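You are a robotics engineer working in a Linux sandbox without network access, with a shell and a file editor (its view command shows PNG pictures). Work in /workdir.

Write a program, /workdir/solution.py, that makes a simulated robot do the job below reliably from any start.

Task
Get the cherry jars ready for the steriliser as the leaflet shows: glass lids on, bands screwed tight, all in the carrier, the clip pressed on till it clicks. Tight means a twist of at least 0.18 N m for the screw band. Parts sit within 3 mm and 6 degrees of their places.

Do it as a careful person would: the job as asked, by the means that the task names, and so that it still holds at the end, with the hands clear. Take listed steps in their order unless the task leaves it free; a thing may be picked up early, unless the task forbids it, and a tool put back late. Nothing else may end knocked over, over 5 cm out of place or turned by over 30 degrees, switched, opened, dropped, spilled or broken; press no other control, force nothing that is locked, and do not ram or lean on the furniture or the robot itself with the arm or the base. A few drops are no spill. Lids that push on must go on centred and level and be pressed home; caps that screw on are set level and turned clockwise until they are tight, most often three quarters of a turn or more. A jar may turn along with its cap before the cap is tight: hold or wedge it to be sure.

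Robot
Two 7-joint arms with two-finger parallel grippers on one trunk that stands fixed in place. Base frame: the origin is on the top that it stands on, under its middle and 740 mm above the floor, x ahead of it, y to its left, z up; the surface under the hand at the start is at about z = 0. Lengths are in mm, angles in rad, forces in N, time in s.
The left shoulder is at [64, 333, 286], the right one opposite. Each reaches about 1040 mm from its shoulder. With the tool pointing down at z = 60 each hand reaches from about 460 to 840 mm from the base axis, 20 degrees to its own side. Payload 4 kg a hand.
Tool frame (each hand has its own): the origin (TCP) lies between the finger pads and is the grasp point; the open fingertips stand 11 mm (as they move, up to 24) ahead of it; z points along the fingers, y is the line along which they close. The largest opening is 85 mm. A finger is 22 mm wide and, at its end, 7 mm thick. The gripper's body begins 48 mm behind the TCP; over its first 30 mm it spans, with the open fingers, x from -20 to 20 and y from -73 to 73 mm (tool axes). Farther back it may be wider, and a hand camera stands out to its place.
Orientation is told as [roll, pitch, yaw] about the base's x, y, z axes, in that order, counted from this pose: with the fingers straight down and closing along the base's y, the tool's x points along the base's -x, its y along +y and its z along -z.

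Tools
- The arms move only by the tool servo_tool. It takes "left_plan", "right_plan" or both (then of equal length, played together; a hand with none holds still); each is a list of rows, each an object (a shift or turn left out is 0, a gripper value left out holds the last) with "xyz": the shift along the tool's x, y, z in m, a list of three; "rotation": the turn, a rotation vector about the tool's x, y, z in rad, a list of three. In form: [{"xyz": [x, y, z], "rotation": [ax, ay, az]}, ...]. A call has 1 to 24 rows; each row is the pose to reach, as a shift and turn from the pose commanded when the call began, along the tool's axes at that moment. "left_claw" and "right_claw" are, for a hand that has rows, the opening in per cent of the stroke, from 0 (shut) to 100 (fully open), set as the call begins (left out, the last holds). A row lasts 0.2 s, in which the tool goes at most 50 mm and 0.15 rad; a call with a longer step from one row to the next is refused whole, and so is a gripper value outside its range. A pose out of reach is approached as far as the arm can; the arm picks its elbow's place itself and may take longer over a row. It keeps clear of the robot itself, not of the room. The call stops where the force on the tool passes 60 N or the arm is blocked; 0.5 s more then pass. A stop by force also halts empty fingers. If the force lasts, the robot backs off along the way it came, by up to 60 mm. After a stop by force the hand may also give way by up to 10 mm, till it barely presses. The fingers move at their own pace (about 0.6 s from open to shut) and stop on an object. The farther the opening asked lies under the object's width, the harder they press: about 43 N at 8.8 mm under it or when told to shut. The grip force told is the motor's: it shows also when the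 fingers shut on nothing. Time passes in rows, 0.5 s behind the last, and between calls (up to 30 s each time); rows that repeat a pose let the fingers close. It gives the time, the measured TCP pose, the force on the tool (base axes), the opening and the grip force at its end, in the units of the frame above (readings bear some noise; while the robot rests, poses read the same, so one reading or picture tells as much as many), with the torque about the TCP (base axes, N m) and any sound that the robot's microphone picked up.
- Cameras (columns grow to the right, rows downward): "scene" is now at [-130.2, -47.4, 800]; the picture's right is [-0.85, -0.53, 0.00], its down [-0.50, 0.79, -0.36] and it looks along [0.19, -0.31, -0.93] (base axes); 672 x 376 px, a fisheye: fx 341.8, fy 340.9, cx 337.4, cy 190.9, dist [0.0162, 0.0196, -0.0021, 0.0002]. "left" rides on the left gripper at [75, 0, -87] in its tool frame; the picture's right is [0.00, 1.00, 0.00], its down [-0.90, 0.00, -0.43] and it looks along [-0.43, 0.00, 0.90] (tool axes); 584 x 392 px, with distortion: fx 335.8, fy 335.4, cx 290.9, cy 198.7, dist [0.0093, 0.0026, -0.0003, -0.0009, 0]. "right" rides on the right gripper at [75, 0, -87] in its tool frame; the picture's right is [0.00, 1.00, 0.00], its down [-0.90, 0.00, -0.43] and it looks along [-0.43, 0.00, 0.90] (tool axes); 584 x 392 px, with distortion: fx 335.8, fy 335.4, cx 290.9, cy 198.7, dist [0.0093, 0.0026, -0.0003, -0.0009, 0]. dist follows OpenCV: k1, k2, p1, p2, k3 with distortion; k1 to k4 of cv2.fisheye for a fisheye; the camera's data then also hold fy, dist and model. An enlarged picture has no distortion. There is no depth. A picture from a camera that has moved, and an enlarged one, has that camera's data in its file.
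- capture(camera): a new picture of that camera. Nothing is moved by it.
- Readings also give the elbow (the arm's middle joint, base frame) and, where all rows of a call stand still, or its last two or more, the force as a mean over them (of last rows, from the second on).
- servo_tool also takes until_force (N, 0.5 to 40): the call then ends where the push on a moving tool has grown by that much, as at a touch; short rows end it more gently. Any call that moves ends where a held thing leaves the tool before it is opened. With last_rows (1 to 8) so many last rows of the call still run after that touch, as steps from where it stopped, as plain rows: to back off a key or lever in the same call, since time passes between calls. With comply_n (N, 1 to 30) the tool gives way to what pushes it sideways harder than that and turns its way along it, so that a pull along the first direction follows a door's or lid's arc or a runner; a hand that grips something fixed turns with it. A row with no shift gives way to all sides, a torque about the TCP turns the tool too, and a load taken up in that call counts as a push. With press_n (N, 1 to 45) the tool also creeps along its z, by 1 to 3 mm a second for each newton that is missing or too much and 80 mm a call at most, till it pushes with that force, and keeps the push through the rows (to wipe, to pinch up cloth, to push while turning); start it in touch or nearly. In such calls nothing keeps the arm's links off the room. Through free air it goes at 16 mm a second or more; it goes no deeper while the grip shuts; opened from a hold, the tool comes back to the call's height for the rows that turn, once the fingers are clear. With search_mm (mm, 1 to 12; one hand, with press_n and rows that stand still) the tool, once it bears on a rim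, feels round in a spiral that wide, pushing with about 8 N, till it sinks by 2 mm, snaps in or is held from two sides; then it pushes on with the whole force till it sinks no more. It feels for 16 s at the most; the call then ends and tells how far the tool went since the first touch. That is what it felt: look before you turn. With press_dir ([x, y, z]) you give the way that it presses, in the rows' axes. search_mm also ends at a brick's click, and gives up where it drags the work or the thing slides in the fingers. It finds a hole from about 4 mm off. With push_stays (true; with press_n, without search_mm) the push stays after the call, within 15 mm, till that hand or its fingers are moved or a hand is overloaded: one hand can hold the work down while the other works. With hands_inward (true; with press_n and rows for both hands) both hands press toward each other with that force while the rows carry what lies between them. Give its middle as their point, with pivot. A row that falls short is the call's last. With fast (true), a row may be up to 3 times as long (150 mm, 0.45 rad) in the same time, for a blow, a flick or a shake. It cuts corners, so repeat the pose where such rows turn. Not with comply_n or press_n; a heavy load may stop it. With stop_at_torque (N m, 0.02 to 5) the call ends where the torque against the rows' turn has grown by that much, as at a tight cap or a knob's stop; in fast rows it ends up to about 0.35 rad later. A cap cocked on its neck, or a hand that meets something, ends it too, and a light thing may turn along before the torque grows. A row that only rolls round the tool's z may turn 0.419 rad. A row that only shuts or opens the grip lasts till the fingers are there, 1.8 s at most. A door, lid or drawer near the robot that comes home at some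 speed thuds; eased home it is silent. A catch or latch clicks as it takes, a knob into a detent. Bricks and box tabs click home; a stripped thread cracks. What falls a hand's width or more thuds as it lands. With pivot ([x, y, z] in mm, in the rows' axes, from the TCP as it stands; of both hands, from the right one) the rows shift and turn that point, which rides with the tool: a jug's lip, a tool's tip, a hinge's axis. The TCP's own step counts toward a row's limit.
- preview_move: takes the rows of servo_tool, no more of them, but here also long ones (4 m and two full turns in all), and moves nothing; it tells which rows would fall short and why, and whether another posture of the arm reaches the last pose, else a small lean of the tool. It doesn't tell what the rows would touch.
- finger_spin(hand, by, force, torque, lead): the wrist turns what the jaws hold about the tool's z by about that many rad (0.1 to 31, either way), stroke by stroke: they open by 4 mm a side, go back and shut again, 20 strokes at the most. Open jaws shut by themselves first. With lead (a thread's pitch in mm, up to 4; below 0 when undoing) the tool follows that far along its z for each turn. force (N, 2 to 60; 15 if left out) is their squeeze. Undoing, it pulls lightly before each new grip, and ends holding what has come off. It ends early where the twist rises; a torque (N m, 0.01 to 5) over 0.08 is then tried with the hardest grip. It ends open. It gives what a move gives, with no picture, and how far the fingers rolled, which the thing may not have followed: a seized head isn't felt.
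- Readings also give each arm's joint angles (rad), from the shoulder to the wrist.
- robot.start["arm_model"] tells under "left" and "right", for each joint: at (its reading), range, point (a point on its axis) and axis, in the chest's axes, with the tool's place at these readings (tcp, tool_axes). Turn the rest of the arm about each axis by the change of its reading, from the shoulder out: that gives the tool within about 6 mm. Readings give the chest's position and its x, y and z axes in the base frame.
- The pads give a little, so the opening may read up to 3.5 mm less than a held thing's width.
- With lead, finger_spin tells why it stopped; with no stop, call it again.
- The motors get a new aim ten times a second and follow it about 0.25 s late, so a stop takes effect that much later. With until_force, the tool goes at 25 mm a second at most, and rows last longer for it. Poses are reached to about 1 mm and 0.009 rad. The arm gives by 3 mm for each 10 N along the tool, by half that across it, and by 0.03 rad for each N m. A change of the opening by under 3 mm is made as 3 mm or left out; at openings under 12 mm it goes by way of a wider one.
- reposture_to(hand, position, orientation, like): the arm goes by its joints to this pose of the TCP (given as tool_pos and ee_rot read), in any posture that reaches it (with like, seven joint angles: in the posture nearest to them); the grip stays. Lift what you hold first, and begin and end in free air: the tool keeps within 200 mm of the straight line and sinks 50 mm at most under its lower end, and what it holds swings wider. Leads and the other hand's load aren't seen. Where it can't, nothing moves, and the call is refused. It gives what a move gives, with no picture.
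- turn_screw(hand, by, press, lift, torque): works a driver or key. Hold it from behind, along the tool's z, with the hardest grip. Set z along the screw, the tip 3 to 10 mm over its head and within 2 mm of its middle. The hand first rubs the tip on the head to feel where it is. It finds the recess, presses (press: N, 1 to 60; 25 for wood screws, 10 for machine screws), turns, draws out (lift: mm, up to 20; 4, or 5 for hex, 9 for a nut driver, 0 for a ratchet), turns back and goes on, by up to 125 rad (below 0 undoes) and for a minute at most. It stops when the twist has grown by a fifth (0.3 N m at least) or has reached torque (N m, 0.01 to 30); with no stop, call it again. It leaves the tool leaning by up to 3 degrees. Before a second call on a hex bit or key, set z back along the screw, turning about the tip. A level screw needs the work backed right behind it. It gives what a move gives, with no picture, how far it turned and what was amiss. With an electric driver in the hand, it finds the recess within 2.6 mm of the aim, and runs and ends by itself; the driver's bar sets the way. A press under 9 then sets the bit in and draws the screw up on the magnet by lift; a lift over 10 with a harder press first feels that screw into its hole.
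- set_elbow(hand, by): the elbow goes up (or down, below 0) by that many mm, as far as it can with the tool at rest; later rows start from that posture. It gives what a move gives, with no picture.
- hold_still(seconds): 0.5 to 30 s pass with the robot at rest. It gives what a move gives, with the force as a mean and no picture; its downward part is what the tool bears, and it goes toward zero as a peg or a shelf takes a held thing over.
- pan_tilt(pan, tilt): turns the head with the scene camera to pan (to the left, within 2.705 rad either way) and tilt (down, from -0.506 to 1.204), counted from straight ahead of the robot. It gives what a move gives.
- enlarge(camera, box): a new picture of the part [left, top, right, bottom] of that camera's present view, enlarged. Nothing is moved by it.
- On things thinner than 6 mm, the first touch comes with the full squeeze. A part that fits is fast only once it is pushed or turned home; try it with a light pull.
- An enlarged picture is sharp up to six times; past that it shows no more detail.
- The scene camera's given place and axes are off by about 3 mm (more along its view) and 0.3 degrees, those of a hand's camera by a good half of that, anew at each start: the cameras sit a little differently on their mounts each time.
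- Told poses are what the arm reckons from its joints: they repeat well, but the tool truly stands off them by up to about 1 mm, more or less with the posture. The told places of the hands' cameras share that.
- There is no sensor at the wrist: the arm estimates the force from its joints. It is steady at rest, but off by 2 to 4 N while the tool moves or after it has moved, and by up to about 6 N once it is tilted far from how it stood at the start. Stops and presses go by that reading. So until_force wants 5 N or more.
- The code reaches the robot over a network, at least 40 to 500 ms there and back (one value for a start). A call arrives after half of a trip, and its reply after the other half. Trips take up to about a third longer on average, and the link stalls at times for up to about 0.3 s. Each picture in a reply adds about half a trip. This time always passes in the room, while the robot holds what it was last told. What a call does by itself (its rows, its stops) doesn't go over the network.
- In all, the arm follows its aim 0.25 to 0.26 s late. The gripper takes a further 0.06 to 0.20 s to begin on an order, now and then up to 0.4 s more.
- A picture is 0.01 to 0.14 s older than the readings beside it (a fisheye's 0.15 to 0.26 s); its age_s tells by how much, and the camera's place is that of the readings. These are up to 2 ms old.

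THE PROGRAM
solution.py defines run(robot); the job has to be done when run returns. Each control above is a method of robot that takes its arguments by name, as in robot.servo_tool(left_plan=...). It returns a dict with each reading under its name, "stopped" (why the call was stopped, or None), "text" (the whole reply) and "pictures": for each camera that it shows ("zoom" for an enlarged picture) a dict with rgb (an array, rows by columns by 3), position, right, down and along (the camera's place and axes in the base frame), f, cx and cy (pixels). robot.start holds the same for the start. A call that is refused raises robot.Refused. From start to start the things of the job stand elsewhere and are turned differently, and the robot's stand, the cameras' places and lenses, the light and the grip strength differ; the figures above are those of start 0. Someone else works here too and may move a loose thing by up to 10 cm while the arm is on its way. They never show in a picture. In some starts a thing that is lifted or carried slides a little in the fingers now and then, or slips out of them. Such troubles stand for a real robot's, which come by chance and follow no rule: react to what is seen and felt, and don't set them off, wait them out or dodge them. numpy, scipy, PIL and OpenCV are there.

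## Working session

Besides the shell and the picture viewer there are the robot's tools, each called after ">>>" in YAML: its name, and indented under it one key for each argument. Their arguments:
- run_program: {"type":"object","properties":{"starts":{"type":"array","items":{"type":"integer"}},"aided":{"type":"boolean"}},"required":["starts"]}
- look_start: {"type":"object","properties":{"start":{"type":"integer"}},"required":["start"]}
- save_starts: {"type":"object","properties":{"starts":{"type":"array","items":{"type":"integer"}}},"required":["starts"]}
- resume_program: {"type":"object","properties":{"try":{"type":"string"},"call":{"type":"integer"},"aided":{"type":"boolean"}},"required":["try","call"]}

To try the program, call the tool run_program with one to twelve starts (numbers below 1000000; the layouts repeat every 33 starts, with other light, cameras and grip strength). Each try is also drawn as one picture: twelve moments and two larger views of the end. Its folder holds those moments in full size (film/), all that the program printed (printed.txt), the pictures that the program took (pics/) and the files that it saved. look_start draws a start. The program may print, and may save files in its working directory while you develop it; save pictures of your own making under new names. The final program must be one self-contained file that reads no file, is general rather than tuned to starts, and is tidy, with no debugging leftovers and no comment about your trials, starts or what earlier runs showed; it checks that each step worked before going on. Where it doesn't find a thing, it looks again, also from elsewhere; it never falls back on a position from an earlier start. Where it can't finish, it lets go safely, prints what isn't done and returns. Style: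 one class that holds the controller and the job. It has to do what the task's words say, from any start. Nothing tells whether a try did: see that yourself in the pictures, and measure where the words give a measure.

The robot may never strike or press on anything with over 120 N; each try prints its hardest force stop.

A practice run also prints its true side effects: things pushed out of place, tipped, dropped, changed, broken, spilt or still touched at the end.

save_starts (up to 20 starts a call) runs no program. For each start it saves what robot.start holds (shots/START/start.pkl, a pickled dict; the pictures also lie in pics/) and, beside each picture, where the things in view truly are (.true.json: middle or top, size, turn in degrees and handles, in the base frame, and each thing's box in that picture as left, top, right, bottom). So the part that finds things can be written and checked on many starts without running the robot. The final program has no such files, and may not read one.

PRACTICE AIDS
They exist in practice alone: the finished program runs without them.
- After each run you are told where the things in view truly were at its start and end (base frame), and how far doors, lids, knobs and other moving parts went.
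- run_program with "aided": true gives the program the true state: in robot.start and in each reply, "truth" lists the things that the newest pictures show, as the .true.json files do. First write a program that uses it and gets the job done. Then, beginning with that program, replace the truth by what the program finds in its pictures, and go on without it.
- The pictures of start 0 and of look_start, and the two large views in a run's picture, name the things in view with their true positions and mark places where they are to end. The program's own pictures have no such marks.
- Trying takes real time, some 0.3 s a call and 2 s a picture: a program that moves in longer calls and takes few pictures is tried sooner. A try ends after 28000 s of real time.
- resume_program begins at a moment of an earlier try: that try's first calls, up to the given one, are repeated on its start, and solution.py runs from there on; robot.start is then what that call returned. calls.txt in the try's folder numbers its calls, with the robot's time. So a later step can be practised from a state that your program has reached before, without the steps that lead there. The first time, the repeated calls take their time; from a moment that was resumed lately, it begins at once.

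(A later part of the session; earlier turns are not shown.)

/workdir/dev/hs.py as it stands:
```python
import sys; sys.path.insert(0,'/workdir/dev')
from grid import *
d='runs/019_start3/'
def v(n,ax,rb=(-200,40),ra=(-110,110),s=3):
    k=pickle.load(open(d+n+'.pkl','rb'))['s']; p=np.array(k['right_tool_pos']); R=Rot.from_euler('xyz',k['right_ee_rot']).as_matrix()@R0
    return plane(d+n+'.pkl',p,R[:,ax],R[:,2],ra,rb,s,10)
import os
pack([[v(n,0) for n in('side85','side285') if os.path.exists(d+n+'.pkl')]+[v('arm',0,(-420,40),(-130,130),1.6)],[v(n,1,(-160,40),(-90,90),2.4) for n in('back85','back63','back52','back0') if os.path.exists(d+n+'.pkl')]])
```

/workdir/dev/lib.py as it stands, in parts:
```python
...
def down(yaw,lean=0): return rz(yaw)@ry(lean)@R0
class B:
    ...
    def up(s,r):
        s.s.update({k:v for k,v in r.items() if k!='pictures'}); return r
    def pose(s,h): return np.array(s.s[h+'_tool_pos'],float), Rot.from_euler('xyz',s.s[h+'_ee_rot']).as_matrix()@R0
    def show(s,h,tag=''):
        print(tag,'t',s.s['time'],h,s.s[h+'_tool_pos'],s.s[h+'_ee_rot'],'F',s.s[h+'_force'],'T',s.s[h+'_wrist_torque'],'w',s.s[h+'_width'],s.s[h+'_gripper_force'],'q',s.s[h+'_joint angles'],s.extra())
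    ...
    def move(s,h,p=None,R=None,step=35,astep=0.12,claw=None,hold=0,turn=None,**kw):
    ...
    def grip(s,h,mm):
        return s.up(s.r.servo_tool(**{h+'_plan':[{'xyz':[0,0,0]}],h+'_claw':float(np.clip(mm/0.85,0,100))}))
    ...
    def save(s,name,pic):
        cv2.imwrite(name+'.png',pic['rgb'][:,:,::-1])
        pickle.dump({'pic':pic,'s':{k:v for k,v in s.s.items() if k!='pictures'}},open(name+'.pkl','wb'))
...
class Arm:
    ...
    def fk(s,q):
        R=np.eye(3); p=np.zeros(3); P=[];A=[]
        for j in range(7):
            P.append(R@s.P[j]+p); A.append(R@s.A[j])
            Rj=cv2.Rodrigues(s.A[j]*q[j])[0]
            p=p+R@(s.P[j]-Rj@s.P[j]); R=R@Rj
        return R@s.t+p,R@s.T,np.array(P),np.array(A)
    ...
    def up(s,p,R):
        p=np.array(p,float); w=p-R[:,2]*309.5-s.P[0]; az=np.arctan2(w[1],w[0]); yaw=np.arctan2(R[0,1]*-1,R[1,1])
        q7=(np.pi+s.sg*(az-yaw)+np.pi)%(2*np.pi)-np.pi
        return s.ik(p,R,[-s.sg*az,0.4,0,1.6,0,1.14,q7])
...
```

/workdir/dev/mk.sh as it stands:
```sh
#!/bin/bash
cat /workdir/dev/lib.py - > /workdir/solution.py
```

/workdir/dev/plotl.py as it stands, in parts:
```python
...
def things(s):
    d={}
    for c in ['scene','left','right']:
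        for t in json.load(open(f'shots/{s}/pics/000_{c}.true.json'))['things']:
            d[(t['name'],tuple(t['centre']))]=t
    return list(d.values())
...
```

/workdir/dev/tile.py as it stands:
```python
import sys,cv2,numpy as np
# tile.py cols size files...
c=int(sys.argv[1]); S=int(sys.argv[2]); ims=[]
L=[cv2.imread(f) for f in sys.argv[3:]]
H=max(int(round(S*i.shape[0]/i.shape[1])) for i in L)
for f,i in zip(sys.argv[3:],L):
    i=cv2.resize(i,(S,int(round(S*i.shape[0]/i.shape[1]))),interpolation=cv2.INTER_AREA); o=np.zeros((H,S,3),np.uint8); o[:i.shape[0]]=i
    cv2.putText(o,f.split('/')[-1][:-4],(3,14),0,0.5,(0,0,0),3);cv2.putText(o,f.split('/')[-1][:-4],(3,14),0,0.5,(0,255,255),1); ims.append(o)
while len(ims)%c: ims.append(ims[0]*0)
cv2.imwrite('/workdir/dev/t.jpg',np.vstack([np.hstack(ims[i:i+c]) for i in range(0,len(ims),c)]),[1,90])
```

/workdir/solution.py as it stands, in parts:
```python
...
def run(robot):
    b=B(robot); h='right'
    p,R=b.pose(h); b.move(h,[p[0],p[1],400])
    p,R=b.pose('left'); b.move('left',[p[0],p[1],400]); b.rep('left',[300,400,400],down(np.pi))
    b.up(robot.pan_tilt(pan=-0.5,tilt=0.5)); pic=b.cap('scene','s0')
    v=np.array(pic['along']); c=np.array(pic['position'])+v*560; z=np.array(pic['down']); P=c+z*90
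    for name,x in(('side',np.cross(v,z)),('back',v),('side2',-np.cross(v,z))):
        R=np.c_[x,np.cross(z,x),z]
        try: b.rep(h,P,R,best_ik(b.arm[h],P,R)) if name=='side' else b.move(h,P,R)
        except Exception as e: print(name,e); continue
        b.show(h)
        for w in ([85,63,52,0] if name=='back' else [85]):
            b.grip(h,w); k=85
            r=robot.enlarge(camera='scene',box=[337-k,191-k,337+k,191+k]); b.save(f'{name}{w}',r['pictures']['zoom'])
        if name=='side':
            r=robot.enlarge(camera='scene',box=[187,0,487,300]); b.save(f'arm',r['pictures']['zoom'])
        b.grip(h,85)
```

>>> run_program:
  starts: [3]
  aided: true

```text
start 3: the program ran to its end; ended at 29 s after 19 calls; force stops 0; side effects: none; picture: runs/019_start3/film.png
truly, at the start (base frame, mm): jar carrier middle [352.0, 43.0, 57.0], turned -102.0 degrees; cherry jar middle [223.0, 223.0, 39.0], turned 12.0 degrees; glass lid middle [218.0, -115.0, 7.0], turned 26.0 degrees; cherry jar middle [241.0, 363.0, 39.0], turned -112.0 degrees; glass lid middle [370.0, -296.0, 7.0], turned 26.0 degrees; cherry jar middle [421.0, 238.0, 39.0], turned 104.0 degrees; glass lid middle [259.0, -303.0, 7.0], turned 57.0 degrees; screw band middle [330.0, 234.0, 11.0], turned 40.0 degrees; screw band middle [78.0, -164.0, 11.0], turned 106.0 degrees; screw band middle [497.0, -299.0, 11.0], turned -99.0 degrees; spring clip middle [457.0, -150.0, 14.0], turned -108.0 degrees; jar leaflet middle [624.0, 98.0, 133.0], turned -81.0 degrees
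truly, at the end (base frame, mm): jar carrier middle [352.0, 43.0, 57.0], turned -102.0 degrees; cherry jar middle [223.0, 223.0, 39.0], turned 12.0 degrees; glass lid middle [218.0, -115.0, 7.0], turned 26.0 degrees; cherry jar middle [241.0, 363.0, 39.0], turned -112.0 degrees; glass lid middle [370.0, -296.0, 7.0], turned 26.0 degrees; cherry jar middle [421.0, 238.0, 39.0], turned 104.0 degrees; glass lid middle [259.0, -303.0, 7.0], turned 57.0 degrees; screw band middle [330.0, 234.0, 11.0], turned 40.0 degrees; screw band middle [78.0, -164.0, 11.0], turned 106.0 degrees; screw band middle [497.0, -299.0, 11.0], turned -99.0 degrees; spring clip middle [457.0, -150.0, 14.0], turned -108.0 degrees; scrap dish middle [194.0, 525.0, 11.0], turned -79.0 degrees; crank middle [103.0, 522.0, 17.0], turned -79.0 degrees
  want [-0.289 -0.153  0.     1.699  0.     1.596  0.289]
side 'NoneType' object is not subscriptable
 t 18.2 right [335.3, -282.9, 488.0] [0.068, -0.459, 2.197] F [-0.5, 2.2, 4.4] T [-0.34, -0.14, -0.08] w 85.0 0.1 q [-0.953, 0.396, -1.344, 1.176, -0.049, 2.049, -1.354] ['right hand out of reach, approached as far as the arm can: row 20 (row 20: joint 6 at its end (1 is at the shoulder); short by 5.0 mm and 0.07 rad)']
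 t 27.2 right [331.1, -278.1, 490.8] [0.175, -0.414, 1.943] F [-1.7, 1.4, 3.7] T [-0.22, -0.29, -0.14] w 84.6 0.1 q [-0.951, 0.579, -1.728, 1.18, 0.14, 2.051, -1.899] ['right hand out of reach, approached as far as the arm can: row 3 (row 3: joint 6 at its end (1 is at the shoulder); short by 4.0 mm and 0.122 rad)']
```

```bash
cd /workdir; sed -i 's/018_start3/019_start3/' dev/hs.py; python dev/hs.py
```

```text
Traceback (most recent call last):
  File "/workdir/dev/hs.py", line 8, in <module>
    pack([[v(n,0) for n in('side85','side285') if os.path.exists(d+n+'.pkl')]+[v('arm',0,(-420,40),(-130,130),1.6)],[v(n,1,(-160,40),(-90,90),2.4) for n in('back85','back63','back52','back0') if os.path.exists(d+n+'.pkl')]])
                                                                               ~^^^^^^^^^^^^^^^^^^^^^^^^^^^^^^^^^^
  File "/workdir/dev/hs.py", line 5, in v
    k=pickle.load(open(d+n+'.pkl','rb'))['s']; p=np.array(k['right_tool_pos']); R=Rot.from_euler('xyz',k['right_ee_rot']).as_matrix()@R0
                  ~~~~^^^^^^^^^^^^^^^^^
FileNotFoundError: [Errno 2] No such file or directory: 'runs/019_start3/arm.pkl'
```

```bash
cd /workdir && bash dev/mk.sh <<'E'
def run(robot):
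    b=B(robot); h='right'
    p,R=b.pose(h); b.move(h,[p[0],p[1],400])
    p,R=b.pose('left'); b.move('left',[p[0],p[1],400]); b.rep('left',[300,400,400],down(np.pi))
    b.up(robot.pan_tilt(pan=-0.3,tilt=0.47))
    P=np.array([480,-180,410.])
    for name,yaw in(('side',np.pi/2),('back',np.pi),('side2',1.5*np.pi)):
        R=down(yaw-0.3)
        b.rep(h,P,R); b.show(h)
        for w in ([85,63,52,0] if name=='back' else [85]):
            b.grip(h,w); k=80
            r=robot.enlarge(camera='scene',box=[337-k,200-k,337+k,200+k]); b.save(f'{name}{w}',r['pictures']['zoom'])
        if name=='side':
            r=robot.enlarge(camera='scene',box=[187,0,487,300]); b.save(f'arm',r['pictures']['zoom'])
        b.grip(h,85)
E
```

```text
(no output)
```

>>> run_program:
  starts: [3]
  aided: true

```text
start 3: the program ran to its end; ended at 37 s after 23 calls; force stops 0; side effects: none; picture: runs/020_start3/film.png
truly, at the start (base frame, mm): jar carrier middle [352.0, 43.0, 57.0], turned -102.0 degrees; cherry jar middle [223.0, 223.0, 39.0], turned 12.0 degrees; glass lid middle [218.0, -115.0, 7.0], turned 26.0 degrees; cherry jar middle [241.0, 363.0, 39.0], turned -112.0 degrees; glass lid middle [370.0, -296.0, 7.0], turned 26.0 degrees; cherry jar middle [421.0, 238.0, 39.0], turned 104.0 degrees; glass lid middle [259.0, -303.0, 7.0], turned 57.0 degrees; screw band middle [330.0, 234.0, 11.0], turned 40.0 degrees; screw band middle [78.0, -164.0, 11.0], turned 106.0 degrees; screw band middle [497.0, -299.0, 11.0], turned -99.0 degrees; spring clip middle [457.0, -150.0, 14.0], turned -108.0 degrees; jar leaflet middle [624.0, 98.0, 133.0], turned -81.0 degrees
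truly, at the end (base frame, mm): jar carrier middle [352.0, 43.0, 57.0], turned -102.0 degrees; cherry jar middle [223.0, 223.0, 39.0], turned 12.0 degrees; glass lid middle [218.0, -115.0, 7.0], turned 26.0 degrees; cherry jar middle [241.0, 363.0, 39.0], turned -112.0 degrees; glass lid middle [370.0, -296.0, 7.0], turned 26.0 degrees; cherry jar middle [421.0, 238.0, 39.0], turned 104.0 degrees; glass lid middle [259.0, -303.0, 7.0], turned 57.0 degrees; screw band middle [330.0, 234.0, 11.0], turned 40.0 degrees; screw band middle [78.0, -164.0, 11.0], turned 106.0 degrees; screw band middle [497.0, -299.0, 11.0], turned -99.0 degrees; spring clip middle [457.0, -150.0, 14.0], turned -108.0 degrees; scrap dish middle [194.0, 525.0, 11.0], turned -79.0 degrees
  want [-0.289 -0.153  0.     1.699  0.     1.596  0.289]
  want [ 0.34   0.323  0.     1.137 -0.     1.681 -2.211]
 t 15.1 right [479.9, -180.0, 410.0] [0.0, -0.002, 1.269] F [-1.0, -0.3, 0.8] T [0.18, -0.16, -0.18] w 85.0 0.1 q [0.344, 0.321, 0.009, 1.14, -0.005, 1.681, -2.208] []
  want [ 0.34   0.323  0.     1.137 -0.     1.681 -0.64 ]
 t 22.7 right [480.1, -179.9, 410.0] [0.002, 0.0, 2.838] F [-0.7, 0.4, 0.4] T [-0.04, -0.13, -0.16] w 85.0 0.2 q [0.332, 0.325, -0.016, 1.134, 0.007, 1.684, -0.649] []
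  want [ 0.34   0.323  0.     1.137 -0.     1.681  0.931]
 t 35.2 right [480.0, -180.0, 410.2] [0.003, -0.002, -1.876] F [-0.8, 1.7, 0.6] T [-0.17, -0.01, 0.0] w 84.6 0.1 q [0.314, 0.323, -0.044, 1.138, 0.017, 1.681, 0.911] []
```

```bash
cd /workdir; sed -i 's/019_start3/020_start3/' dev/hs.py; python dev/hs.py
```

```text
(no output)
```

View /workdir/dev/t.jpg

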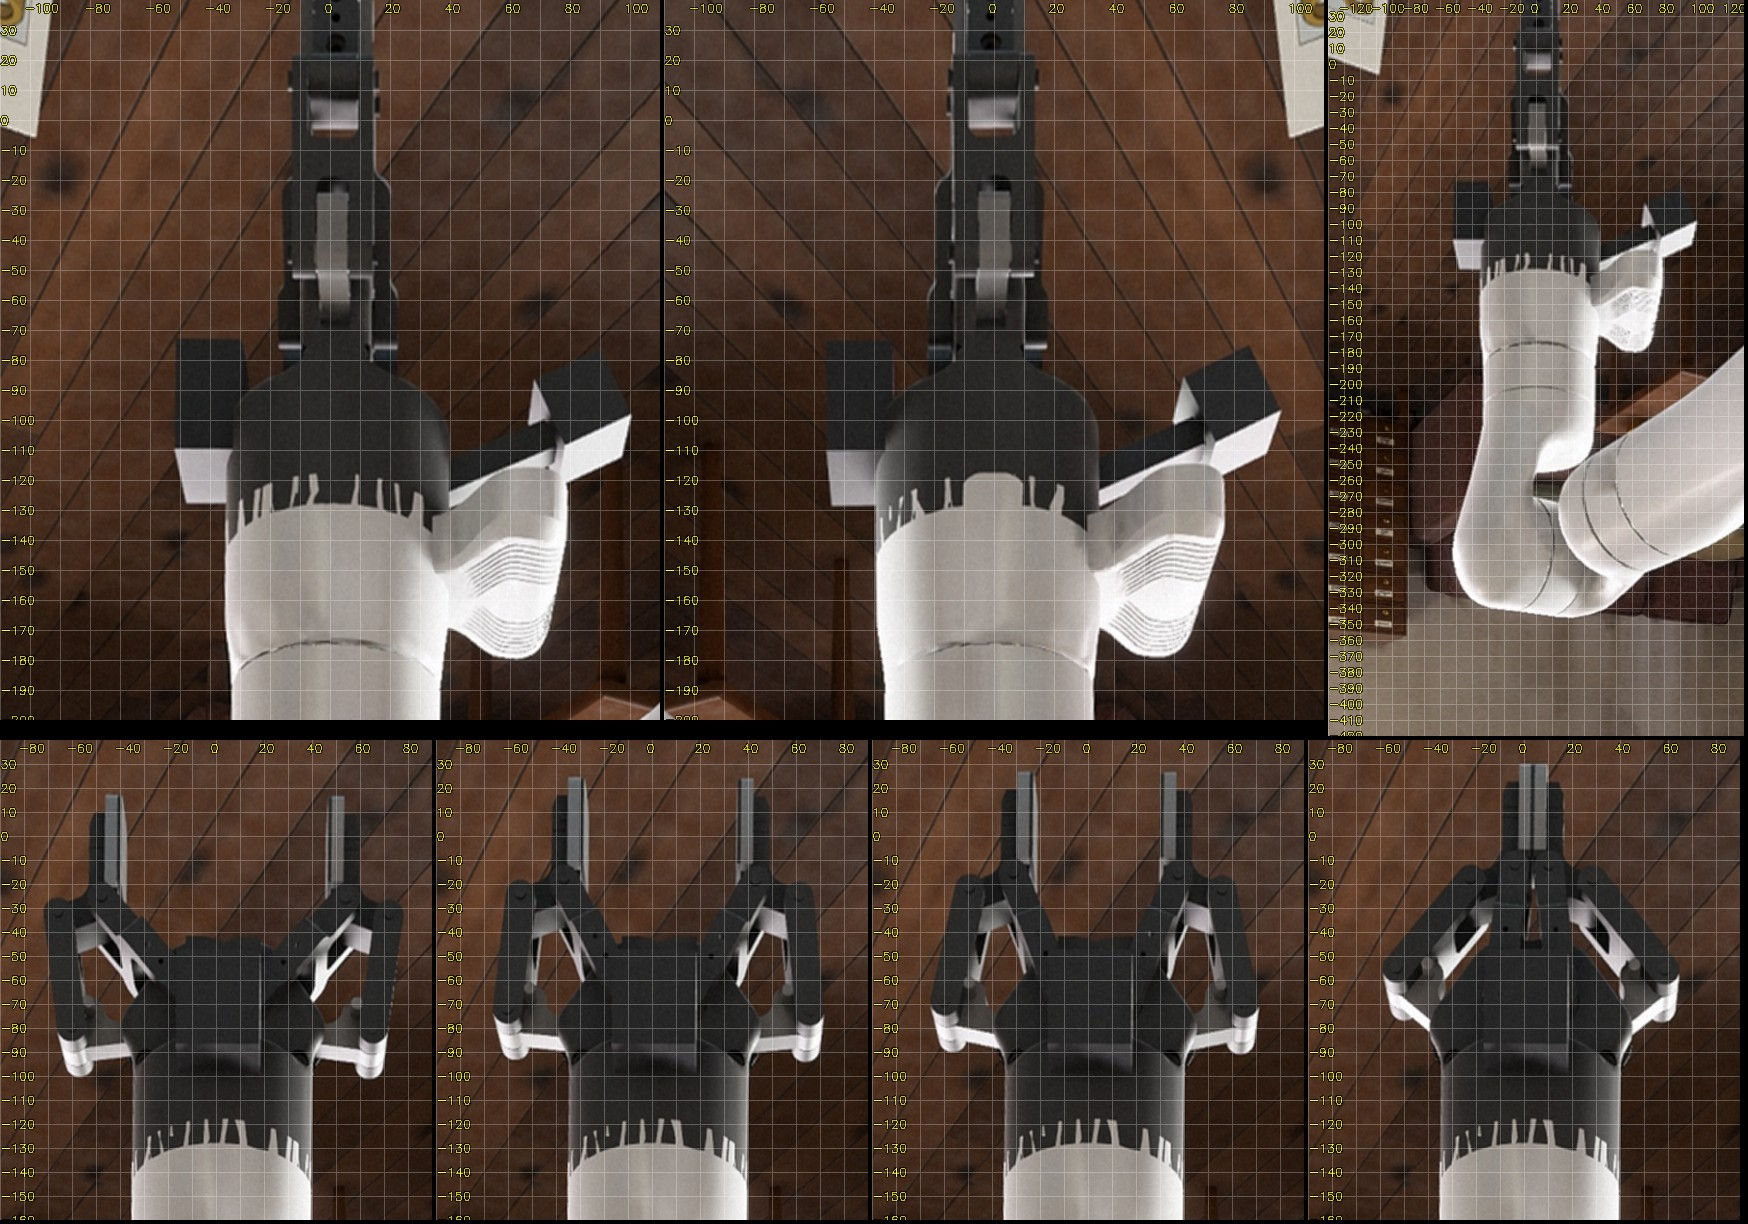

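```bash
cd /workdir
python - <<'E'
import sys; sys.path.insert(0,'dev')
from plotl import *
L=[]
for s in range(33):
    for t in things(s):
        c=t['centre']; L.append((round(np.hypot(c[0]+30,c[1])),round(np.hypot(c[0]-60,abs(c[1])-330)),s,t['name'],c[:2]))
for l in sorted(L)[:16]: print(l)
print()
for l in sorted(L,key=lambda l:l[1])[:16]: print(l)
print()
for l in sorted([l for l in L if 'leaf' not in l[3]],key=lambda l:-l[1])[:6]: print(l)
E
ls runs/006_start16; python dev/tile.py 2 600 runs/006_start16/mast*.png
```

```text
(101, 244, 1, 'glass lid', [15.0, -90.0])
(122, 233, 14, 'screw band', [42.0, -98.0])
(122, 304, 22, 'screw band', [89.0, 27.0])
(123, 244, 27, 'cherry jar', [-62.0, -119.0])
(130, 220, 27, 'cherry jar', [-32.0, 130.0])
(130, 227, 6, 'cherry jar', [-45.0, -129.0])
(139, 330, 0, 'cherry jar', [109.0, -4.0])
(143, 207, 6, 'cherry jar', [-29.0, 143.0])
(147, 204, 13, 'cherry jar', [46.0, 126.0])
(150, 288, 29, 'glass lid', [112.0, -47.0])
(155, 311, 32, 'glass lid', [123.0, -25.0])
(157, 226, 7, 'screw band', [86.0, -106.0])
(161, 318, 19, 'cherry jar', [130.0, -20.0])
(163, 337, 11, 'cherry jar', [133.0, -1.0])
(179, 169, 13, 'glass lid', [48.0, -161.0])
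(182, 195, 11, 'cherry jar', [90.0, -137.0])

(402, 94, 12, 'glass lid', [149.0, -360.0])
(349, 102, 20, 'glass lid', [156.0, -295.0])
(340, 102, 28, 'glass lid', [153.0, -287.0])
(256, 104, 5, 'screw band', [85.0, -229.0])
(251, 105, 2, 'glass lid', [78.0, -227.0])
(328, 105, 19, 'glass lid', [149.0, -275.0])
(406, 107, 24, 'glass lid', [164.0, -357.0])
(336, 108, 6, 'screw band', [156.0, -280.0])
(290, 109, 25, 'glass lid', [127.0, -244.0])
(240, 110, 6, 'cherry jar', [66.0, 220.0])
(408, 114, 10, 'cherry jar', [171.0, 355.0])
(236, 118, 26, 'screw band', [72.0, -213.0])
(423, 120, 30, 'screw band', [172.0, -372.0])
(225, 122, 4, 'cherry jar', [4.0, 222.0])
(420, 124, 4, 'cherry jar', [-25.0, 420.0])
(355, 129, 2, 'screw band', [181.0, -285.0])

(734, 621, 15, 'glass lid', [671.0, -218.0])
(664, 605, 13, 'screw band', [624.0, -112.0])
(753, 600, 0, 'screw band', [659.0, -303.0])
(682, 578, 11, 'screw band', [623.0, -198.0])
(737, 557, 11, 'glass lid', [616.0, -354.0])
(541, 555, 24, 'cherry jar', [511.0, -7.0])
calls.txt
film
film.png
log.pkl
mast1.pkl
mast1.png
mast2.pkl
mast2.png
mast3.pkl
mast3.png
mast4.pkl
mast4.png
pics
printed.txt
solution.py
```

View /workdir/dev/t.jpg

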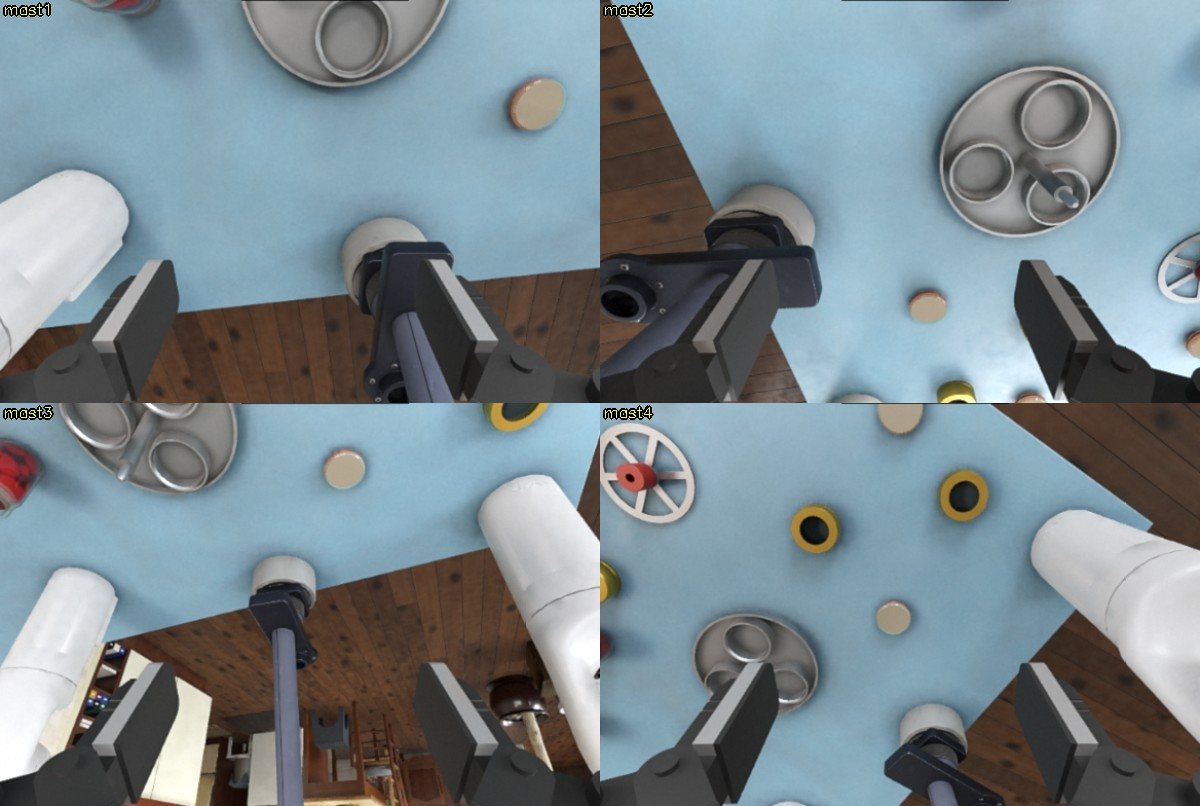

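```bash
cd /workdir && bash dev/mk.sh <<'E'
def run(robot):
    b=B(robot); out=[]; tr=[]
    def keep(r,c): out.append((c,r['pictures'][c])); tr.extend(r.get('truth') or [])
    for h,g in(('left',1),('right',-1)):
        p,R=b.pose(h); b.move(h,[p[0],p[1],400])
        az=g*1.12; P=np.array([60+380*np.cos(az),330*g+380*np.sin(az),400]); R=down(az+np.pi,0.44)
        q1=b.arm[h].up(P,R); q0=np.array(b.s[h+'_joint angles'])
        try: b.rep(h,P,R)
        except robot.Refused:
            a,T,_,_=b.arm[h].fk((q0+q1)/2); b.rep(h,a,T,(q0+q1)/2); b.rep(h,P,R)
        keep(robot.capture(camera=h),h)
    for pan in(-1.4,0,1.4):
        b.up(robot.pan_tilt(pan=pan,tilt=1.2 if pan else 1.0)); keep(robot.capture(camera='scene'),'scene')
    pickle.dump({'pics':out,'truth':tr,'s':{k:v for k,v in b.s.items() if k!='pictures'}},open('survey.pkl','wb'))
E
```

```text
(no output)
```

>>> run_program:
  starts: [33,34,37,38,39,40,44,46,48,52,60,61]
  aided: true

```text
start 33: the program ran to its end; ended at 25 s after 12 calls; force stops 0; side effects: none; picture: runs/021_start33/film.png
truly, at the start (base frame, mm): jar carrier middle [276.0, -173.0, 57.0], turned -55.0 degrees; cherry jar middle [10.0, -183.0, 39.0], turned 40.0 degrees; glass lid middle [509.0, -452.0, 7.0], turned -80.0 degrees; cherry jar middle [109.0, -4.0, 39.0], turned 32.0 degrees; glass lid middle [395.0, -307.0, 7.0], turned -29.0 degrees; cherry jar middle [225.0, 58.0, 39.0], turned 151.0 degrees; glass lid middle [218.0, -323.0, 7.0], turned 31.0 degrees; screw band middle [354.0, -29.0, 11.0], turned 47.0 degrees; screw band middle [298.0, -547.0, 11.0], turned -103.0 degrees; screw band middle [659.0, -303.0, 11.0], turned 34.0 degrees; spring clip middle [523.0, -275.0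, 14.0], turned -46.0 degrees; jar leaflet middle [512.0, 67.0, 133.0], turned -44.0 degrees
truly, at the end (base frame, mm): jar carrier middle [276.0, -173.0, 57.0], turned -55.0 degrees; cherry jar middle [10.0, -183.0, 39.0], turned 40.0 degrees; glass lid middle [509.0, -452.0, 7.0], turned -80.0 degrees; cherry jar middle [109.0, -4.0, 39.0], turned 32.0 degrees; glass lid middle [395.0, -307.0, 7.0], turned -29.0 degrees; cherry jar middle [225.0, 58.0, 39.0], turned 151.0 degrees; glass lid middle [218.0, -323.0, 7.0], turned 31.0 degrees; screw band middle [354.0, -29.0, 11.0], turned 47.0 degrees; screw band middle [298.0, -547.0, 11.0], turned -103.0 degrees; screw band middle [659.0, -303.0, 11.0], turned 34.0 degrees; spring clip middle [523.0, -275.0, 14.0], turned -46.0 degrees; grinder leaflet middle [-59.0, 613.0, 133.0], turned -44.0 degrees
  want [-1.125 -0.156  0.     1.795 -0.003  1.063  0.006]
  want [-1.125 -0.156  0.     1.795 -0.003  1.062  0.006]

start 34: the program ran to its end; ended at 25 s after 12 calls; force stops 0; side effects: none; picture: runs/021_start34/film.png
truly, at the start (base frame, mm): jar carrier middle [213.0, 45.0, 57.0], turned -167.0 degrees; cherry jar middle [425.0, 114.0, 39.0], turned -151.0 degrees; glass lid middle [170.0, -206.0, 7.0], turned -41.0 degrees; cherry jar middle [245.0, 314.0, 39.0], turned 28.0 degrees; glass lid middle [15.0, -90.0, 7.0], turned -14.0 degrees; cherry jar middle [402.0, 236.0, 39.0], turned -135.0 degrees; glass lid middle [235.0, -366.0, 7.0], turned -7.0 degrees; screw band middle [404.0, -10.0, 11.0], turned -168.0 degrees; screw band middle [76.0, -182.0, 11.0], turned 51.0 degrees; screw band middle [433.0, -320.0, 11.0], turned 49.0 degrees; spring clip middle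 [327.0, -194.0, 14.0], turned -74.0 degrees; jar leaflet middle [600.0, -71.0, 133.0], turned -103.0 degrees
truly, at the end (base frame, mm): jar carrier middle [213.0, 45.0, 57.0], turned -167.0 degrees; cherry jar middle [425.0, 114.0, 39.0], turned -151.0 degrees; glass lid middle [170.0, -206.0, 7.0], turned -41.0 degrees; cherry jar middle [245.0, 314.0, 39.0], turned 28.0 degrees; glass lid middle [15.0, -90.0, 7.0], turned -14.0 degrees; cherry jar middle [402.0, 236.0, 39.0], turned -135.0 degrees; glass lid middle [235.0, -366.0, 7.0], turned -7.0 degrees; screw band middle [404.0, -10.0, 11.0], turned -168.0 degrees; screw band middle [76.0, -182.0, 11.0], turned 51.0 degrees; screw band middle [433.0, -320.0, 11.0], turned 49.0 degrees; spring clip middle [327.0, -194.0, 14.0], turned -74.0 degrees; knurled nut middle [339.0, 645.0, 6.0], turned -103.0 degrees; crank middle [294.0, 537.0, 17.0], turned -103.0 degrees
  want [-1.126 -0.156  0.     1.795 -0.003  1.063  0.007]
  want [-1.125 -0.156  0.     1.795 -0.003  1.063  0.006]

start 37: the program ran to its end; ended at 29 s after 12 calls; force stops 0; side effects: none; picture: runs/021_start37/film.png
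truly, at the start (base frame, mm): jar carrier middle [115.0, 117.0, 57.0], turned -64.0 degrees; cherry jar middle [-109.0, 173.0, 39.0], turned -74.0 degrees; glass lid middle [79.0, -161.0, 7.0], turned -126.0 degrees; cherry jar middle [-25.0, 420.0, 39.0], turned -113.0 degrees; glass lid middle [230.0, -149.0, 7.0], turned -144.0 degrees; cherry jar middle [4.0, 222.0, 39.0], turned 64.0 degrees; glass lid middle [233.0, -248.0, 7.0], turned 140.0 degrees; screw band middle [301.0, -198.0, 11.0], turned 62.0 degrees; screw band middle [231.0, 221.0, 11.0], turned 153.0 degrees; screw band middle [395.0, -140.0, 11.0], turned 106.0 degrees; spring clip middle [337.0, -6.0, 14.0], turned 81.0 degrees; jar leaflet middle [394.0, 273.0, 133.0], turned -56.0 degrees
truly, at the end (base frame, mm): jar carrier middle [115.0, 117.0, 57.0], turned -64.0 degrees; cherry jar middle [-109.0, 173.0, 39.0], turned -74.0 degrees; glass lid middle [79.0, -161.0, 7.0], turned -126.0 degrees; cherry jar middle [-25.0, 420.0, 39.0], turned -113.0 degrees; glass lid middle [230.0, -149.0, 7.0], turned -144.0 degrees; cherry jar middle [4.0, 222.0, 39.0], turned 64.0 degrees; glass lid middle [233.0, -248.0, 7.0], turned 140.0 degrees; screw band middle [301.0, -198.0, 11.0], turned 62.0 degrees; screw band middle [231.0, 221.0, 11.0], turned 153.0 degrees; screw band middle [395.0, -140.0, 11.0], turned 106.0 degrees; spring clip middle [337.0, -6.0, 14.0], turned 81.0 degrees
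  want [-1.125 -0.156  0.     1.796 -0.002  1.062  0.006]
  want [-1.125 -0.156  0.     1.796 -0.003  1.062  0.006]

start 38: the program ran to its end; ended at 25 s after 12 calls; force stops 0; side effects: none; picture: runs/021_start38/film.png
truly, at the start (base frame, mm): jar carrier middle [227.0, -94.0, 57.0], turned 84.0 degrees; cherry jar middle [146.0, 49.0, 39.0], turned 10.0 degrees; glass lid middle [445.0, -111.0, 7.0], turned -132.0 degrees; cherry jar middle [200.0, 166.0, 39.0], turned -151.0 degrees; glass lid middle [246.0, -251.0, 7.0], turned -138.0 degrees; cherry jar middle [329.0, 149.0, 39.0], turned -144.0 degrees; screw band middle [85.0, -229.0, 11.0], turned 9.0 degrees; screw band middle [345.0, -272.0, 11.0], turned 117.0 degrees; screw band middle [337.0, -463.0, 11.0], turned 102.0 degrees; spring clip middle [460.0, -334.0, 14.0], turned -77.0 degrees; jar leaflet middle [639.0, -150.0, 133.0], turned -89.0 degrees
truly, at the end (base frame, mm): jar carrier middle [227.0, -94.0, 57.0], turned 84.0 degrees; cherry jar middle [146.0, 49.0, 39.0], turned 10.0 degrees; glass lid middle [445.0, -111.0, 7.0], turned -132.0 degrees; cherry jar middle [200.0, 166.0, 39.0], turned -151.0 degrees; glass lid middle [246.0, -251.0, 7.0], turned -138.0 degrees; cherry jar middle [329.0, 149.0, 39.0], turned -144.0 degrees; glass lid middle [182.0, -445.0, 7.0], turned -21.0 degrees; screw band middle [85.0, -229.0, 11.0], turned 9.0 degrees; screw band middle [345.0, -272.0, 11.0], turned 117.0 degrees; screw band middle [337.0, -463.0, 11.0], turned 102.0 degrees; spring clip middle [460.0, -334.0, 14.0], turned -77.0 degrees; hopper middle [337.0, 819.0, 29.0], turned -89.0 degrees; rusty cone middle [197.0, 836.0, 18.0], turned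 -89.0 degrees; knurled nut middle [204.0, 516.0, 6.0], turned -89.0 degrees; domed lid middle [344.0, 529.0, 18.0], turned -89.0 degrees
  want [-1.126 -0.156  0.     1.796 -0.003  1.062  0.006]
  want [-1.125 -0.156  0.     1.795 -0.003  1.062  0.006]

start 39: the program ran to its end; ended at 25 s after 12 calls; force stops 0; side effects: none; picture: runs/021_start39/film.png
truly, at the start (base frame, mm): jar carrier middle [218.0, 27.0, 57.0], turned 61.0 degrees; cherry jar middle [66.0, 220.0, 39.0], turned -161.0 degrees; glass lid middle [453.0, -219.0, 7.0], turned -40.0 degrees; cherry jar middle [-45.0, -129.0, 39.0], turned 1.0 degrees; glass lid middle [254.0, -366.0, 7.0], turned -114.0 degrees; cherry jar middle [-29.0, 143.0, 39.0], turned 86.0 degrees; glass lid middle [535.0, -245.0, 7.0], turned -94.0 degrees; screw band middle [383.0, -165.0, 11.0], turned 42.0 degrees; screw band middle [156.0, -280.0, 11.0], turned 158.0 degrees; screw band middle [573.0, -123.0, 11.0], turned 126.0 degrees; spring clip middle [451.0, -31.0, 14.0], turned -37.0 degrees; jar leaflet middle [384.0, 213.0, 133.0], turned -30.0 degrees
truly, at the end (base frame, mm): jar carrier middle [218.0, 27.0, 57.0], turned 61.0 degrees; cherry jar middle [66.0, 220.0, 39.0], turned -161.0 degrees; glass lid middle [453.0, -219.0, 7.0], turned -40.0 degrees; glass lid middle [254.0, -366.0, 7.0], turned -114.0 degrees; cherry jar middle [-29.0, 143.0, 39.0], turned 86.0 degrees; glass lid middle [535.0, -245.0, 7.0], turned -94.0 degrees; screw band middle [383.0, -165.0, 11.0], turned 42.0 degrees; screw band middle [156.0, -280.0, 11.0], turned 158.0 degrees; screw band middle [573.0, -123.0, 11.0], turned 126.0 degrees; spring clip middle [451.0, -31.0, 14.0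], turned -37.0 degrees
  want [-1.125 -0.156  0.     1.795 -0.003  1.063  0.006]
  want [-1.125 -0.156  0.     1.795 -0.003  1.063  0.006]

start 40: the program ran to its end; ended at 26 s after 12 calls; force stops 0; side effects: none; picture: runs/021_start40/film.png
truly, at the start (base frame, mm): jar carrier middle [111.0, 138.0, 57.0], turned -57.0 degrees; cherry jar middle [-106.0, 175.0, 39.0], turned 47.0 degrees; glass lid middle [218.0, -29.0, 7.0], turned 108.0 degrees; cherry jar middle [-110.0, 400.0, 39.0], turned -87.0 degrees; glass lid middle [429.0, -94.0, 7.0], turned 83.0 degrees; cherry jar middle [-50.0, 239.0, 39.0], turned 136.0 degrees; glass lid middle [202.0, -139.0, 7.0], turned -3.0 degrees; screw band middle [86.0, -106.0, 11.0], turned 114.0 degrees; screw band middle [256.0, 188.0, 11.0], turned 18.0 degrees; screw band middle [156.0, -218.0, 11.0], turned 115.0 degrees; spring clip middle [326.0, 40.0, 14.0], turned -13.0 degrees; jar leaflet middle [350.0, 331.0, 133.0], turned -50.0 degrees
truly, at the end (base frame, mm): jar carrier middle [111.0, 138.0, 57.0], turned -57.0 degrees; cherry jar middle [-106.0, 175.0, 39.0], turned 47.0 degrees; glass lid middle [218.0, -29.0, 7.0], turned 108.0 degrees; cherry jar middle [-110.0, 400.0, 39.0], turned -87.0 degrees; glass lid middle [429.0, -94.0, 7.0], turned 83.0 degrees; cherry jar middle [-50.0, 239.0, 39.0], turned 136.0 degrees; glass lid middle [202.0, -139.0, 7.0], turned -3.0 degrees; screw band middle [86.0, -106.0, 11.0], turned 114.0 degrees; screw band middle [256.0, 188.0, 11.0], turned 18.0 degrees; screw band middle [156.0, -218.0, 11.0], turned 115.0 degrees; spring clip middle [326.0, 40.0, 14.0], turned -13.0 degrees
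  want [-1.126 -0.156  0.     1.795 -0.003  1.063  0.006]
  want [-1.125 -0.156  0.     1.795 -0.003  1.063  0.006]

start 44: the program ran to its end; ended at 25 s after 12 calls; force stops 0; side effects: none; picture: runs/021_start44/film.png
truly, at the start (base frame, mm): jar carrier middle [274.0, -120.0, 57.0], turned -41.0 degrees; cherry jar middle [90.0, -137.0, 39.0], turned 128.0 degrees; glass lid middle [330.0, -284.0, 7.0], turned -142.0 degrees; cherry jar middle [215.0, 177.0, 39.0], turned 61.0 degrees; glass lid middle [448.0, -544.0, 7.0], turned 52.0 degrees; cherry jar middle [133.0, -1.0, 39.0], turned 79.0 degrees; glass lid middle [616.0, -354.0, 7.0], turned 23.0 degrees; screw band middle [344.0, 23.0, 11.0], turned 143.0 degrees; screw band middle [283.0, -426.0, 11.0], turned 157.0 degrees; screw band middle [623.0, -198.0, 11.0], turned 157.0 degrees; spring clip middle [510.0, -149.0, 14.0], turned -41.0 degrees; jar leaflet middle [515.0, 91.0, 133.0], turned -41.0 degrees
truly, at the end (base frame, mm): jar carrier middle [274.0, -120.0, 57.0], turned -41.0 degrees; cherry jar middle [90.0, -137.0, 39.0], turned 128.0 degrees; glass lid middle [330.0, -284.0, 7.0], turned -142.0 degrees; cherry jar middle [215.0, 177.0, 39.0], turned 61.0 degrees; glass lid middle [448.0, -544.0, 7.0], turned 52.0 degrees; cherry jar middle [133.0, -1.0, 39.0], turned 79.0 degrees; glass lid middle [616.0, -354.0, 7.0], turned 23.0 degrees; screw band middle [344.0, 23.0, 11.0], turned 143.0 degrees; screw band middle [283.0, -426.0, 11.0], turned 157.0 degrees; screw band middle [623.0, -198.0, 11.0], turned 157.0 degrees; spring clip middle [510.0, -149.0, 14.0], turned -41.0 degrees
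  want [-1.125 -0.156  0.     1.795 -0.003  1.063  0.006]
  want [-1.125 -0.156  0.     1.795 -0.003  1.063  0.006]

start 46: the program ran to its end; ended at 25 s after 12 calls; force stops 0; side effects: none; picture: runs/021_start46/film.png
truly, at the start (base frame, mm): jar carrier middle [234.0, -66.0, 57.0], turned -49.0 degrees; cherry jar middle [46.0, 126.0, 39.0], turned -15.0 degrees; glass lid middle [318.0, -324.0, 7.0], turned -137.0 degrees; cherry jar middle [-1.0, 198.0, 39.0], turned -147.0 degrees; glass lid middle [48.0, -161.0, 7.0], turned -131.0 degrees; cherry jar middle [138.0, 102.0, 39.0], turned -48.0 degrees; glass lid middle [345.0, -420.0, 7.0], turned 127.0 degrees; screw band middle [281.0, 102.0, 11.0], turned 82.0 degrees; screw band middle [421.0, -349.0, 11.0], turned -177.0 degrees; screw band middle [624.0, -112.0, 11.0], turned -43.0 degrees; spring clip middle [452.0, -202.0, 14.0], turned -33.0 degrees; jar leaflet middle [448.0, 170.0, 133.0], turned -42.0 degrees
truly, at the end (base frame, mm): jar carrier middle [234.0, -66.0, 57.0], turned -49.0 degrees; cherry jar middle [46.0, 126.0, 39.0], turned -15.0 degrees; glass lid middle [318.0, -324.0, 7.0], turned -137.0 degrees; cherry jar middle [-1.0, 198.0, 39.0], turned -147.0 degrees; glass lid middle [48.0, -161.0, 7.0], turned -131.0 degrees; cherry jar middle [138.0, 102.0, 39.0], turned -48.0 degrees; glass lid middle [345.0, -420.0, 7.0], turned 127.0 degrees; screw band middle [281.0, 102.0, 11.0], turned 82.0 degrees; screw band middle [421.0, -349.0, 11.0], turned -177.0 degrees; screw band middle [624.0, -112.0, 11.0], turned -43.0 degrees; spring clip middle [452.0, -202.0, 14.0], turned -33.0 degrees
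  want [-1.125 -0.156  0.     1.796 -0.002  1.062  0.006]
  want [-1.125 -0.156  0.     1.795 -0.003  1.063  0.006]

start 48: the program ran to its end; ended at 24 s after 12 calls; force stops 0; side effects: none; picture: runs/021_start48/film.png
truly, at the start (base frame, mm): jar carrier middle [339.0, -148.0, 57.0], turned 179.0 degrees; cherry jar middle [245.0, 93.0, 39.0], turned -168.0 degrees; glass lid middle [438.0, -511.0, 7.0], turned 156.0 degrees; cherry jar middle [152.0, -76.0, 39.0], turned -138.0 degrees; glass lid middle [277.0, -432.0, 7.0], turned -90.0 degrees; cherry jar middle [171.0, 29.0, 39.0], turned -78.0 degrees; glass lid middle [671.0, -218.0, 7.0], turned -91.0 degrees; screw band middle [209.0, -316.0, 11.0], turned 130.0 degrees; screw band middle [396.0, -403.0, 11.0], turned -144.0 degrees; screw band middle [520.0, -411.0, 11.0], turned -136.0 degrees; spring clip middle [531.0, -242.0, 14.0], turned -33.0 degrees; jar leaflet middle [516.0, 78.0, 133.0], turned -47.0 degrees
truly, at the end (base frame, mm): jar carrier middle [339.0, -148.0, 57.0], turned 179.0 degrees; cherry jar middle [245.0, 93.0, 39.0], turned -168.0 degrees; glass lid middle [438.0, -511.0, 7.0], turned 156.0 degrees; cherry jar middle [152.0, -76.0, 39.0], turned -138.0 degrees; glass lid middle [277.0, -432.0, 7.0], turned -90.0 degrees; cherry jar middle [171.0, 29.0, 39.0], turned -78.0 degrees; glass lid middle [671.0, -218.0, 7.0], turned -91.0 degrees; screw band middle [209.0, -316.0, 11.0], turned 130.0 degrees; screw band middle [396.0, -403.0, 11.0], turned -144.0 degrees; screw band middle [520.0, -411.0, 11.0], turned -136.0 degrees; spring clip middle [531.0, -242.0, 14.0], turned -33.0 degrees; grinder leaflet middle [-20.0, 635.0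, 133.0], turned -46.0 degrees
  want [-1.125 -0.156  0.     1.795 -0.002  1.063  0.006]
  want [-1.125 -0.156  0.     1.796 -0.003  1.063  0.006]

start 52: the program ran to its end; ended at 25 s after 12 calls; force stops 0; side effects: none; picture: runs/021_start52/film.png
truly, at the start (base frame, mm): jar carrier middle [148.0, 176.0, 57.0], turned 125.0 degrees; cherry jar middle [130.0, -20.0, 39.0], turned 120.0 degrees; glass lid middle [165.0, -155.0, 7.0], turned 40.0 degrees; cherry jar middle [-118.0, 294.0, 39.0], turned -154.0 degrees; glass lid middle [86.0, -164.0, 7.0], turned 128.0 degrees; cherry jar middle [-89.0, 391.0, 39.0], turned 133.0 degrees; glass lid middle [149.0, -275.0, 7.0], turned 152.0 degrees; screw band middle [307.0, -141.0, 11.0], turned 3.0 degrees; screw band middle [264.0, 21.0, 11.0], turned -118.0 degrees; screw band middle [286.0, -259.0, 11.0], turned -73.0 degrees; spring clip middle [409.0, -74.0, 14.0], turned -79.0 degrees; jar leaflet middle [356.0, 243.0, 133.0], turned -58.0 degrees
truly, at the end (base frame, mm): jar carrier middle [148.0, 176.0, 57.0], turned 125.0 degrees; cherry jar middle [130.0, -20.0, 39.0], turned 120.0 degrees; glass lid middle [165.0, -155.0, 7.0], turned 40.0 degrees; cherry jar middle [-118.0, 294.0, 39.0], turned -154.0 degrees; glass lid middle [86.0, -164.0, 7.0], turned 128.0 degrees; cherry jar middle [-89.0, 391.0, 39.0], turned 133.0 degrees; glass lid middle [149.0, -275.0, 7.0], turned 152.0 degrees; screw band middle [307.0, -141.0, 11.0], turned 3.0 degrees; screw band middle [264.0, 21.0, 11.0], turned -118.0 degrees; screw band middle [286.0, -259.0, 11.0], turned -73.0 degrees; spring clip middle [409.0, -74.0, 14.0], turned -79.0 degrees
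  want [-1.125 -0.156  0.     1.795 -0.003  1.063  0.006]
  want [-1.126 -0.156  0.     1.795 -0.003  1.063  0.007]

start 60: the program ran to its end; ended at 25 s after 12 calls; force stops 0; side effects: none; picture: runs/021_start60/film.png
truly, at the start (base frame, mm): jar carrier middle [149.0, -201.0, 57.0], turned -49.0 degrees; cherry jar middle [-62.0, -119.0, 39.0], turned -155.0 degrees; glass lid middle [550.0, -309.0, 7.0], turned -78.0 degrees; cherry jar middle [-32.0, 130.0, 39.0], turned 101.0 degrees; glass lid middle [289.0, -341.0, 7.0], turned -123.0 degrees; cherry jar middle [221.0, -7.0, 39.0], turned -122.0 degrees; glass lid middle [270.0, -609.0, 7.0], turned 91.0 degrees; screw band middle [318.0, -87.0, 11.0], turned 171.0 degrees; screw band middle [248.0, -488.0, 11.0], turned 24.0 degrees; screw band middle [433.0, -339.0, 11.0], turned -133.0 degrees; spring clip middle [361.0, -252.0, 14.0], turned -44.0 degrees; jar leaflet middle [441.0, 31.0, 133.0], turned -49.0 degrees
truly, at the end (base frame, mm): jar carrier middle [149.0, -201.0, 57.0], turned -49.0 degrees; glass lid middle [550.0, -309.0, 7.0], turned -78.0 degrees; cherry jar middle [-32.0, 130.0, 39.0], turned 101.0 degrees; glass lid middle [289.0, -341.0, 7.0], turned -123.0 degrees; cherry jar middle [221.0, -7.0, 39.0], turned -122.0 degrees; glass lid middle [270.0, -609.0, 7.0], turned 91.0 degrees; screw band middle [318.0, -87.0, 11.0], turned 171.0 degrees; screw band middle [248.0, -488.0, 11.0], turned 24.0 degrees; screw band middle [433.0, -339.0, 11.0], turned -133.0 degrees; spring clip middle [361.0, -252.0, 14.0], turned -44.0 degrees
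  want [-1.126 -0.156  0.     1.795 -0.003  1.062  0.006]
  want [-1.125 -0.156  0.     1.796 -0.003  1.062  0.006]

start 61: the program ran to its end; ended at 24 s after 12 calls; force stops 0; side effects: none; picture: runs/021_start61/film.png
truly, at the start (base frame, mm): jar carrier middle [388.0, -154.0, 57.0], turned 102.0 degrees; cherry jar middle [209.0, 35.0, 39.0], turned 92.0 degrees; glass lid middle [187.0, -116.0, 7.0], turned -98.0 degrees; cherry jar middle [278.0, 122.0, 39.0], turned 24.0 degrees; glass lid middle [153.0, -288.0, 7.0], turned 173.0 degrees; cherry jar middle [479.0, 40.0, 39.0], turned -102.0 degrees; glass lid middle [212.0, -204.0, 7.0], turned -73.0 degrees; screw band middle [23.0, -456.0, 11.0], turned -74.0 degrees; screw band middle [231.0, -542.0, 11.0], turned 12.0 degrees; screw band middle [231.0, -345.0, 11.0], turned 139.0 degrees; spring clip middle [412.0, -399.0, 14.0], turned -96.0 degrees; jar leaflet middle [617.0, -227.0, 133.0], turned -100.0 degrees
truly, at the end (base frame, mm): jar carrier middle [388.0, -154.0, 57.0], turned 102.0 degrees; cherry jar middle [209.0, 35.0, 39.0], turned 92.0 degrees; glass lid middle [187.0, -116.0, 7.0], turned -98.0 degrees; cherry jar middle [278.0, 122.0, 39.0], turned 24.0 degrees; glass lid middle [153.0, -288.0, 7.0], turned 173.0 degrees; cherry jar middle [479.0, 40.0, 39.0], turned -102.0 degrees; glass lid middle [212.0, -204.0, 7.0], turned -73.0 degrees; screw band middle [23.0, -456.0, 11.0], turned -74.0 degrees; screw band middle [231.0, -542.0, 11.0], turned 12.0 degrees; screw band middle [231.0, -345.0, 11.0], turned 139.0 degrees; spring clip middle [412.0, -399.0, 14.0], turned -96.0 degrees; rusty cone middle [343.0, 777.0, 18.0], turned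 -98.0 degrees
  want [-1.126 -0.156  0.     1.795 -0.003  1.063  0.007]
  want [-1.125 -0.156  0.     1.795 -0.002  1.063  0.006]
```

```bash
cd /workdir; ls runs | tail -12; nproc
```

```text
021_start33
021_start34
021_start37
021_start38
021_start39
021_start40
021_start44
021_start46
021_start48
021_start52
021_start60
021_start61
2
```

```bash
cd /workdir && python - <<'E'
import pickle,cv2,numpy as np
rows=[]
for s in (33,37,39,40,52,60):
    d=pickle.load(open(f'runs/021_start{s}/survey.pkl','rb'))
    rows.append(np.hstack([cv2.resize(p['rgb'][:,:,::-1],(int(p['rgb'].shape[1]*225/p['rgb'].shape[0]),225),interpolation=cv2.INTER_AREA) for c,p in d['pics']]))
cv2.imwrite('dev/t.jpg',np.vstack(rows),[1,88])
E
```

```text
(no output)
```

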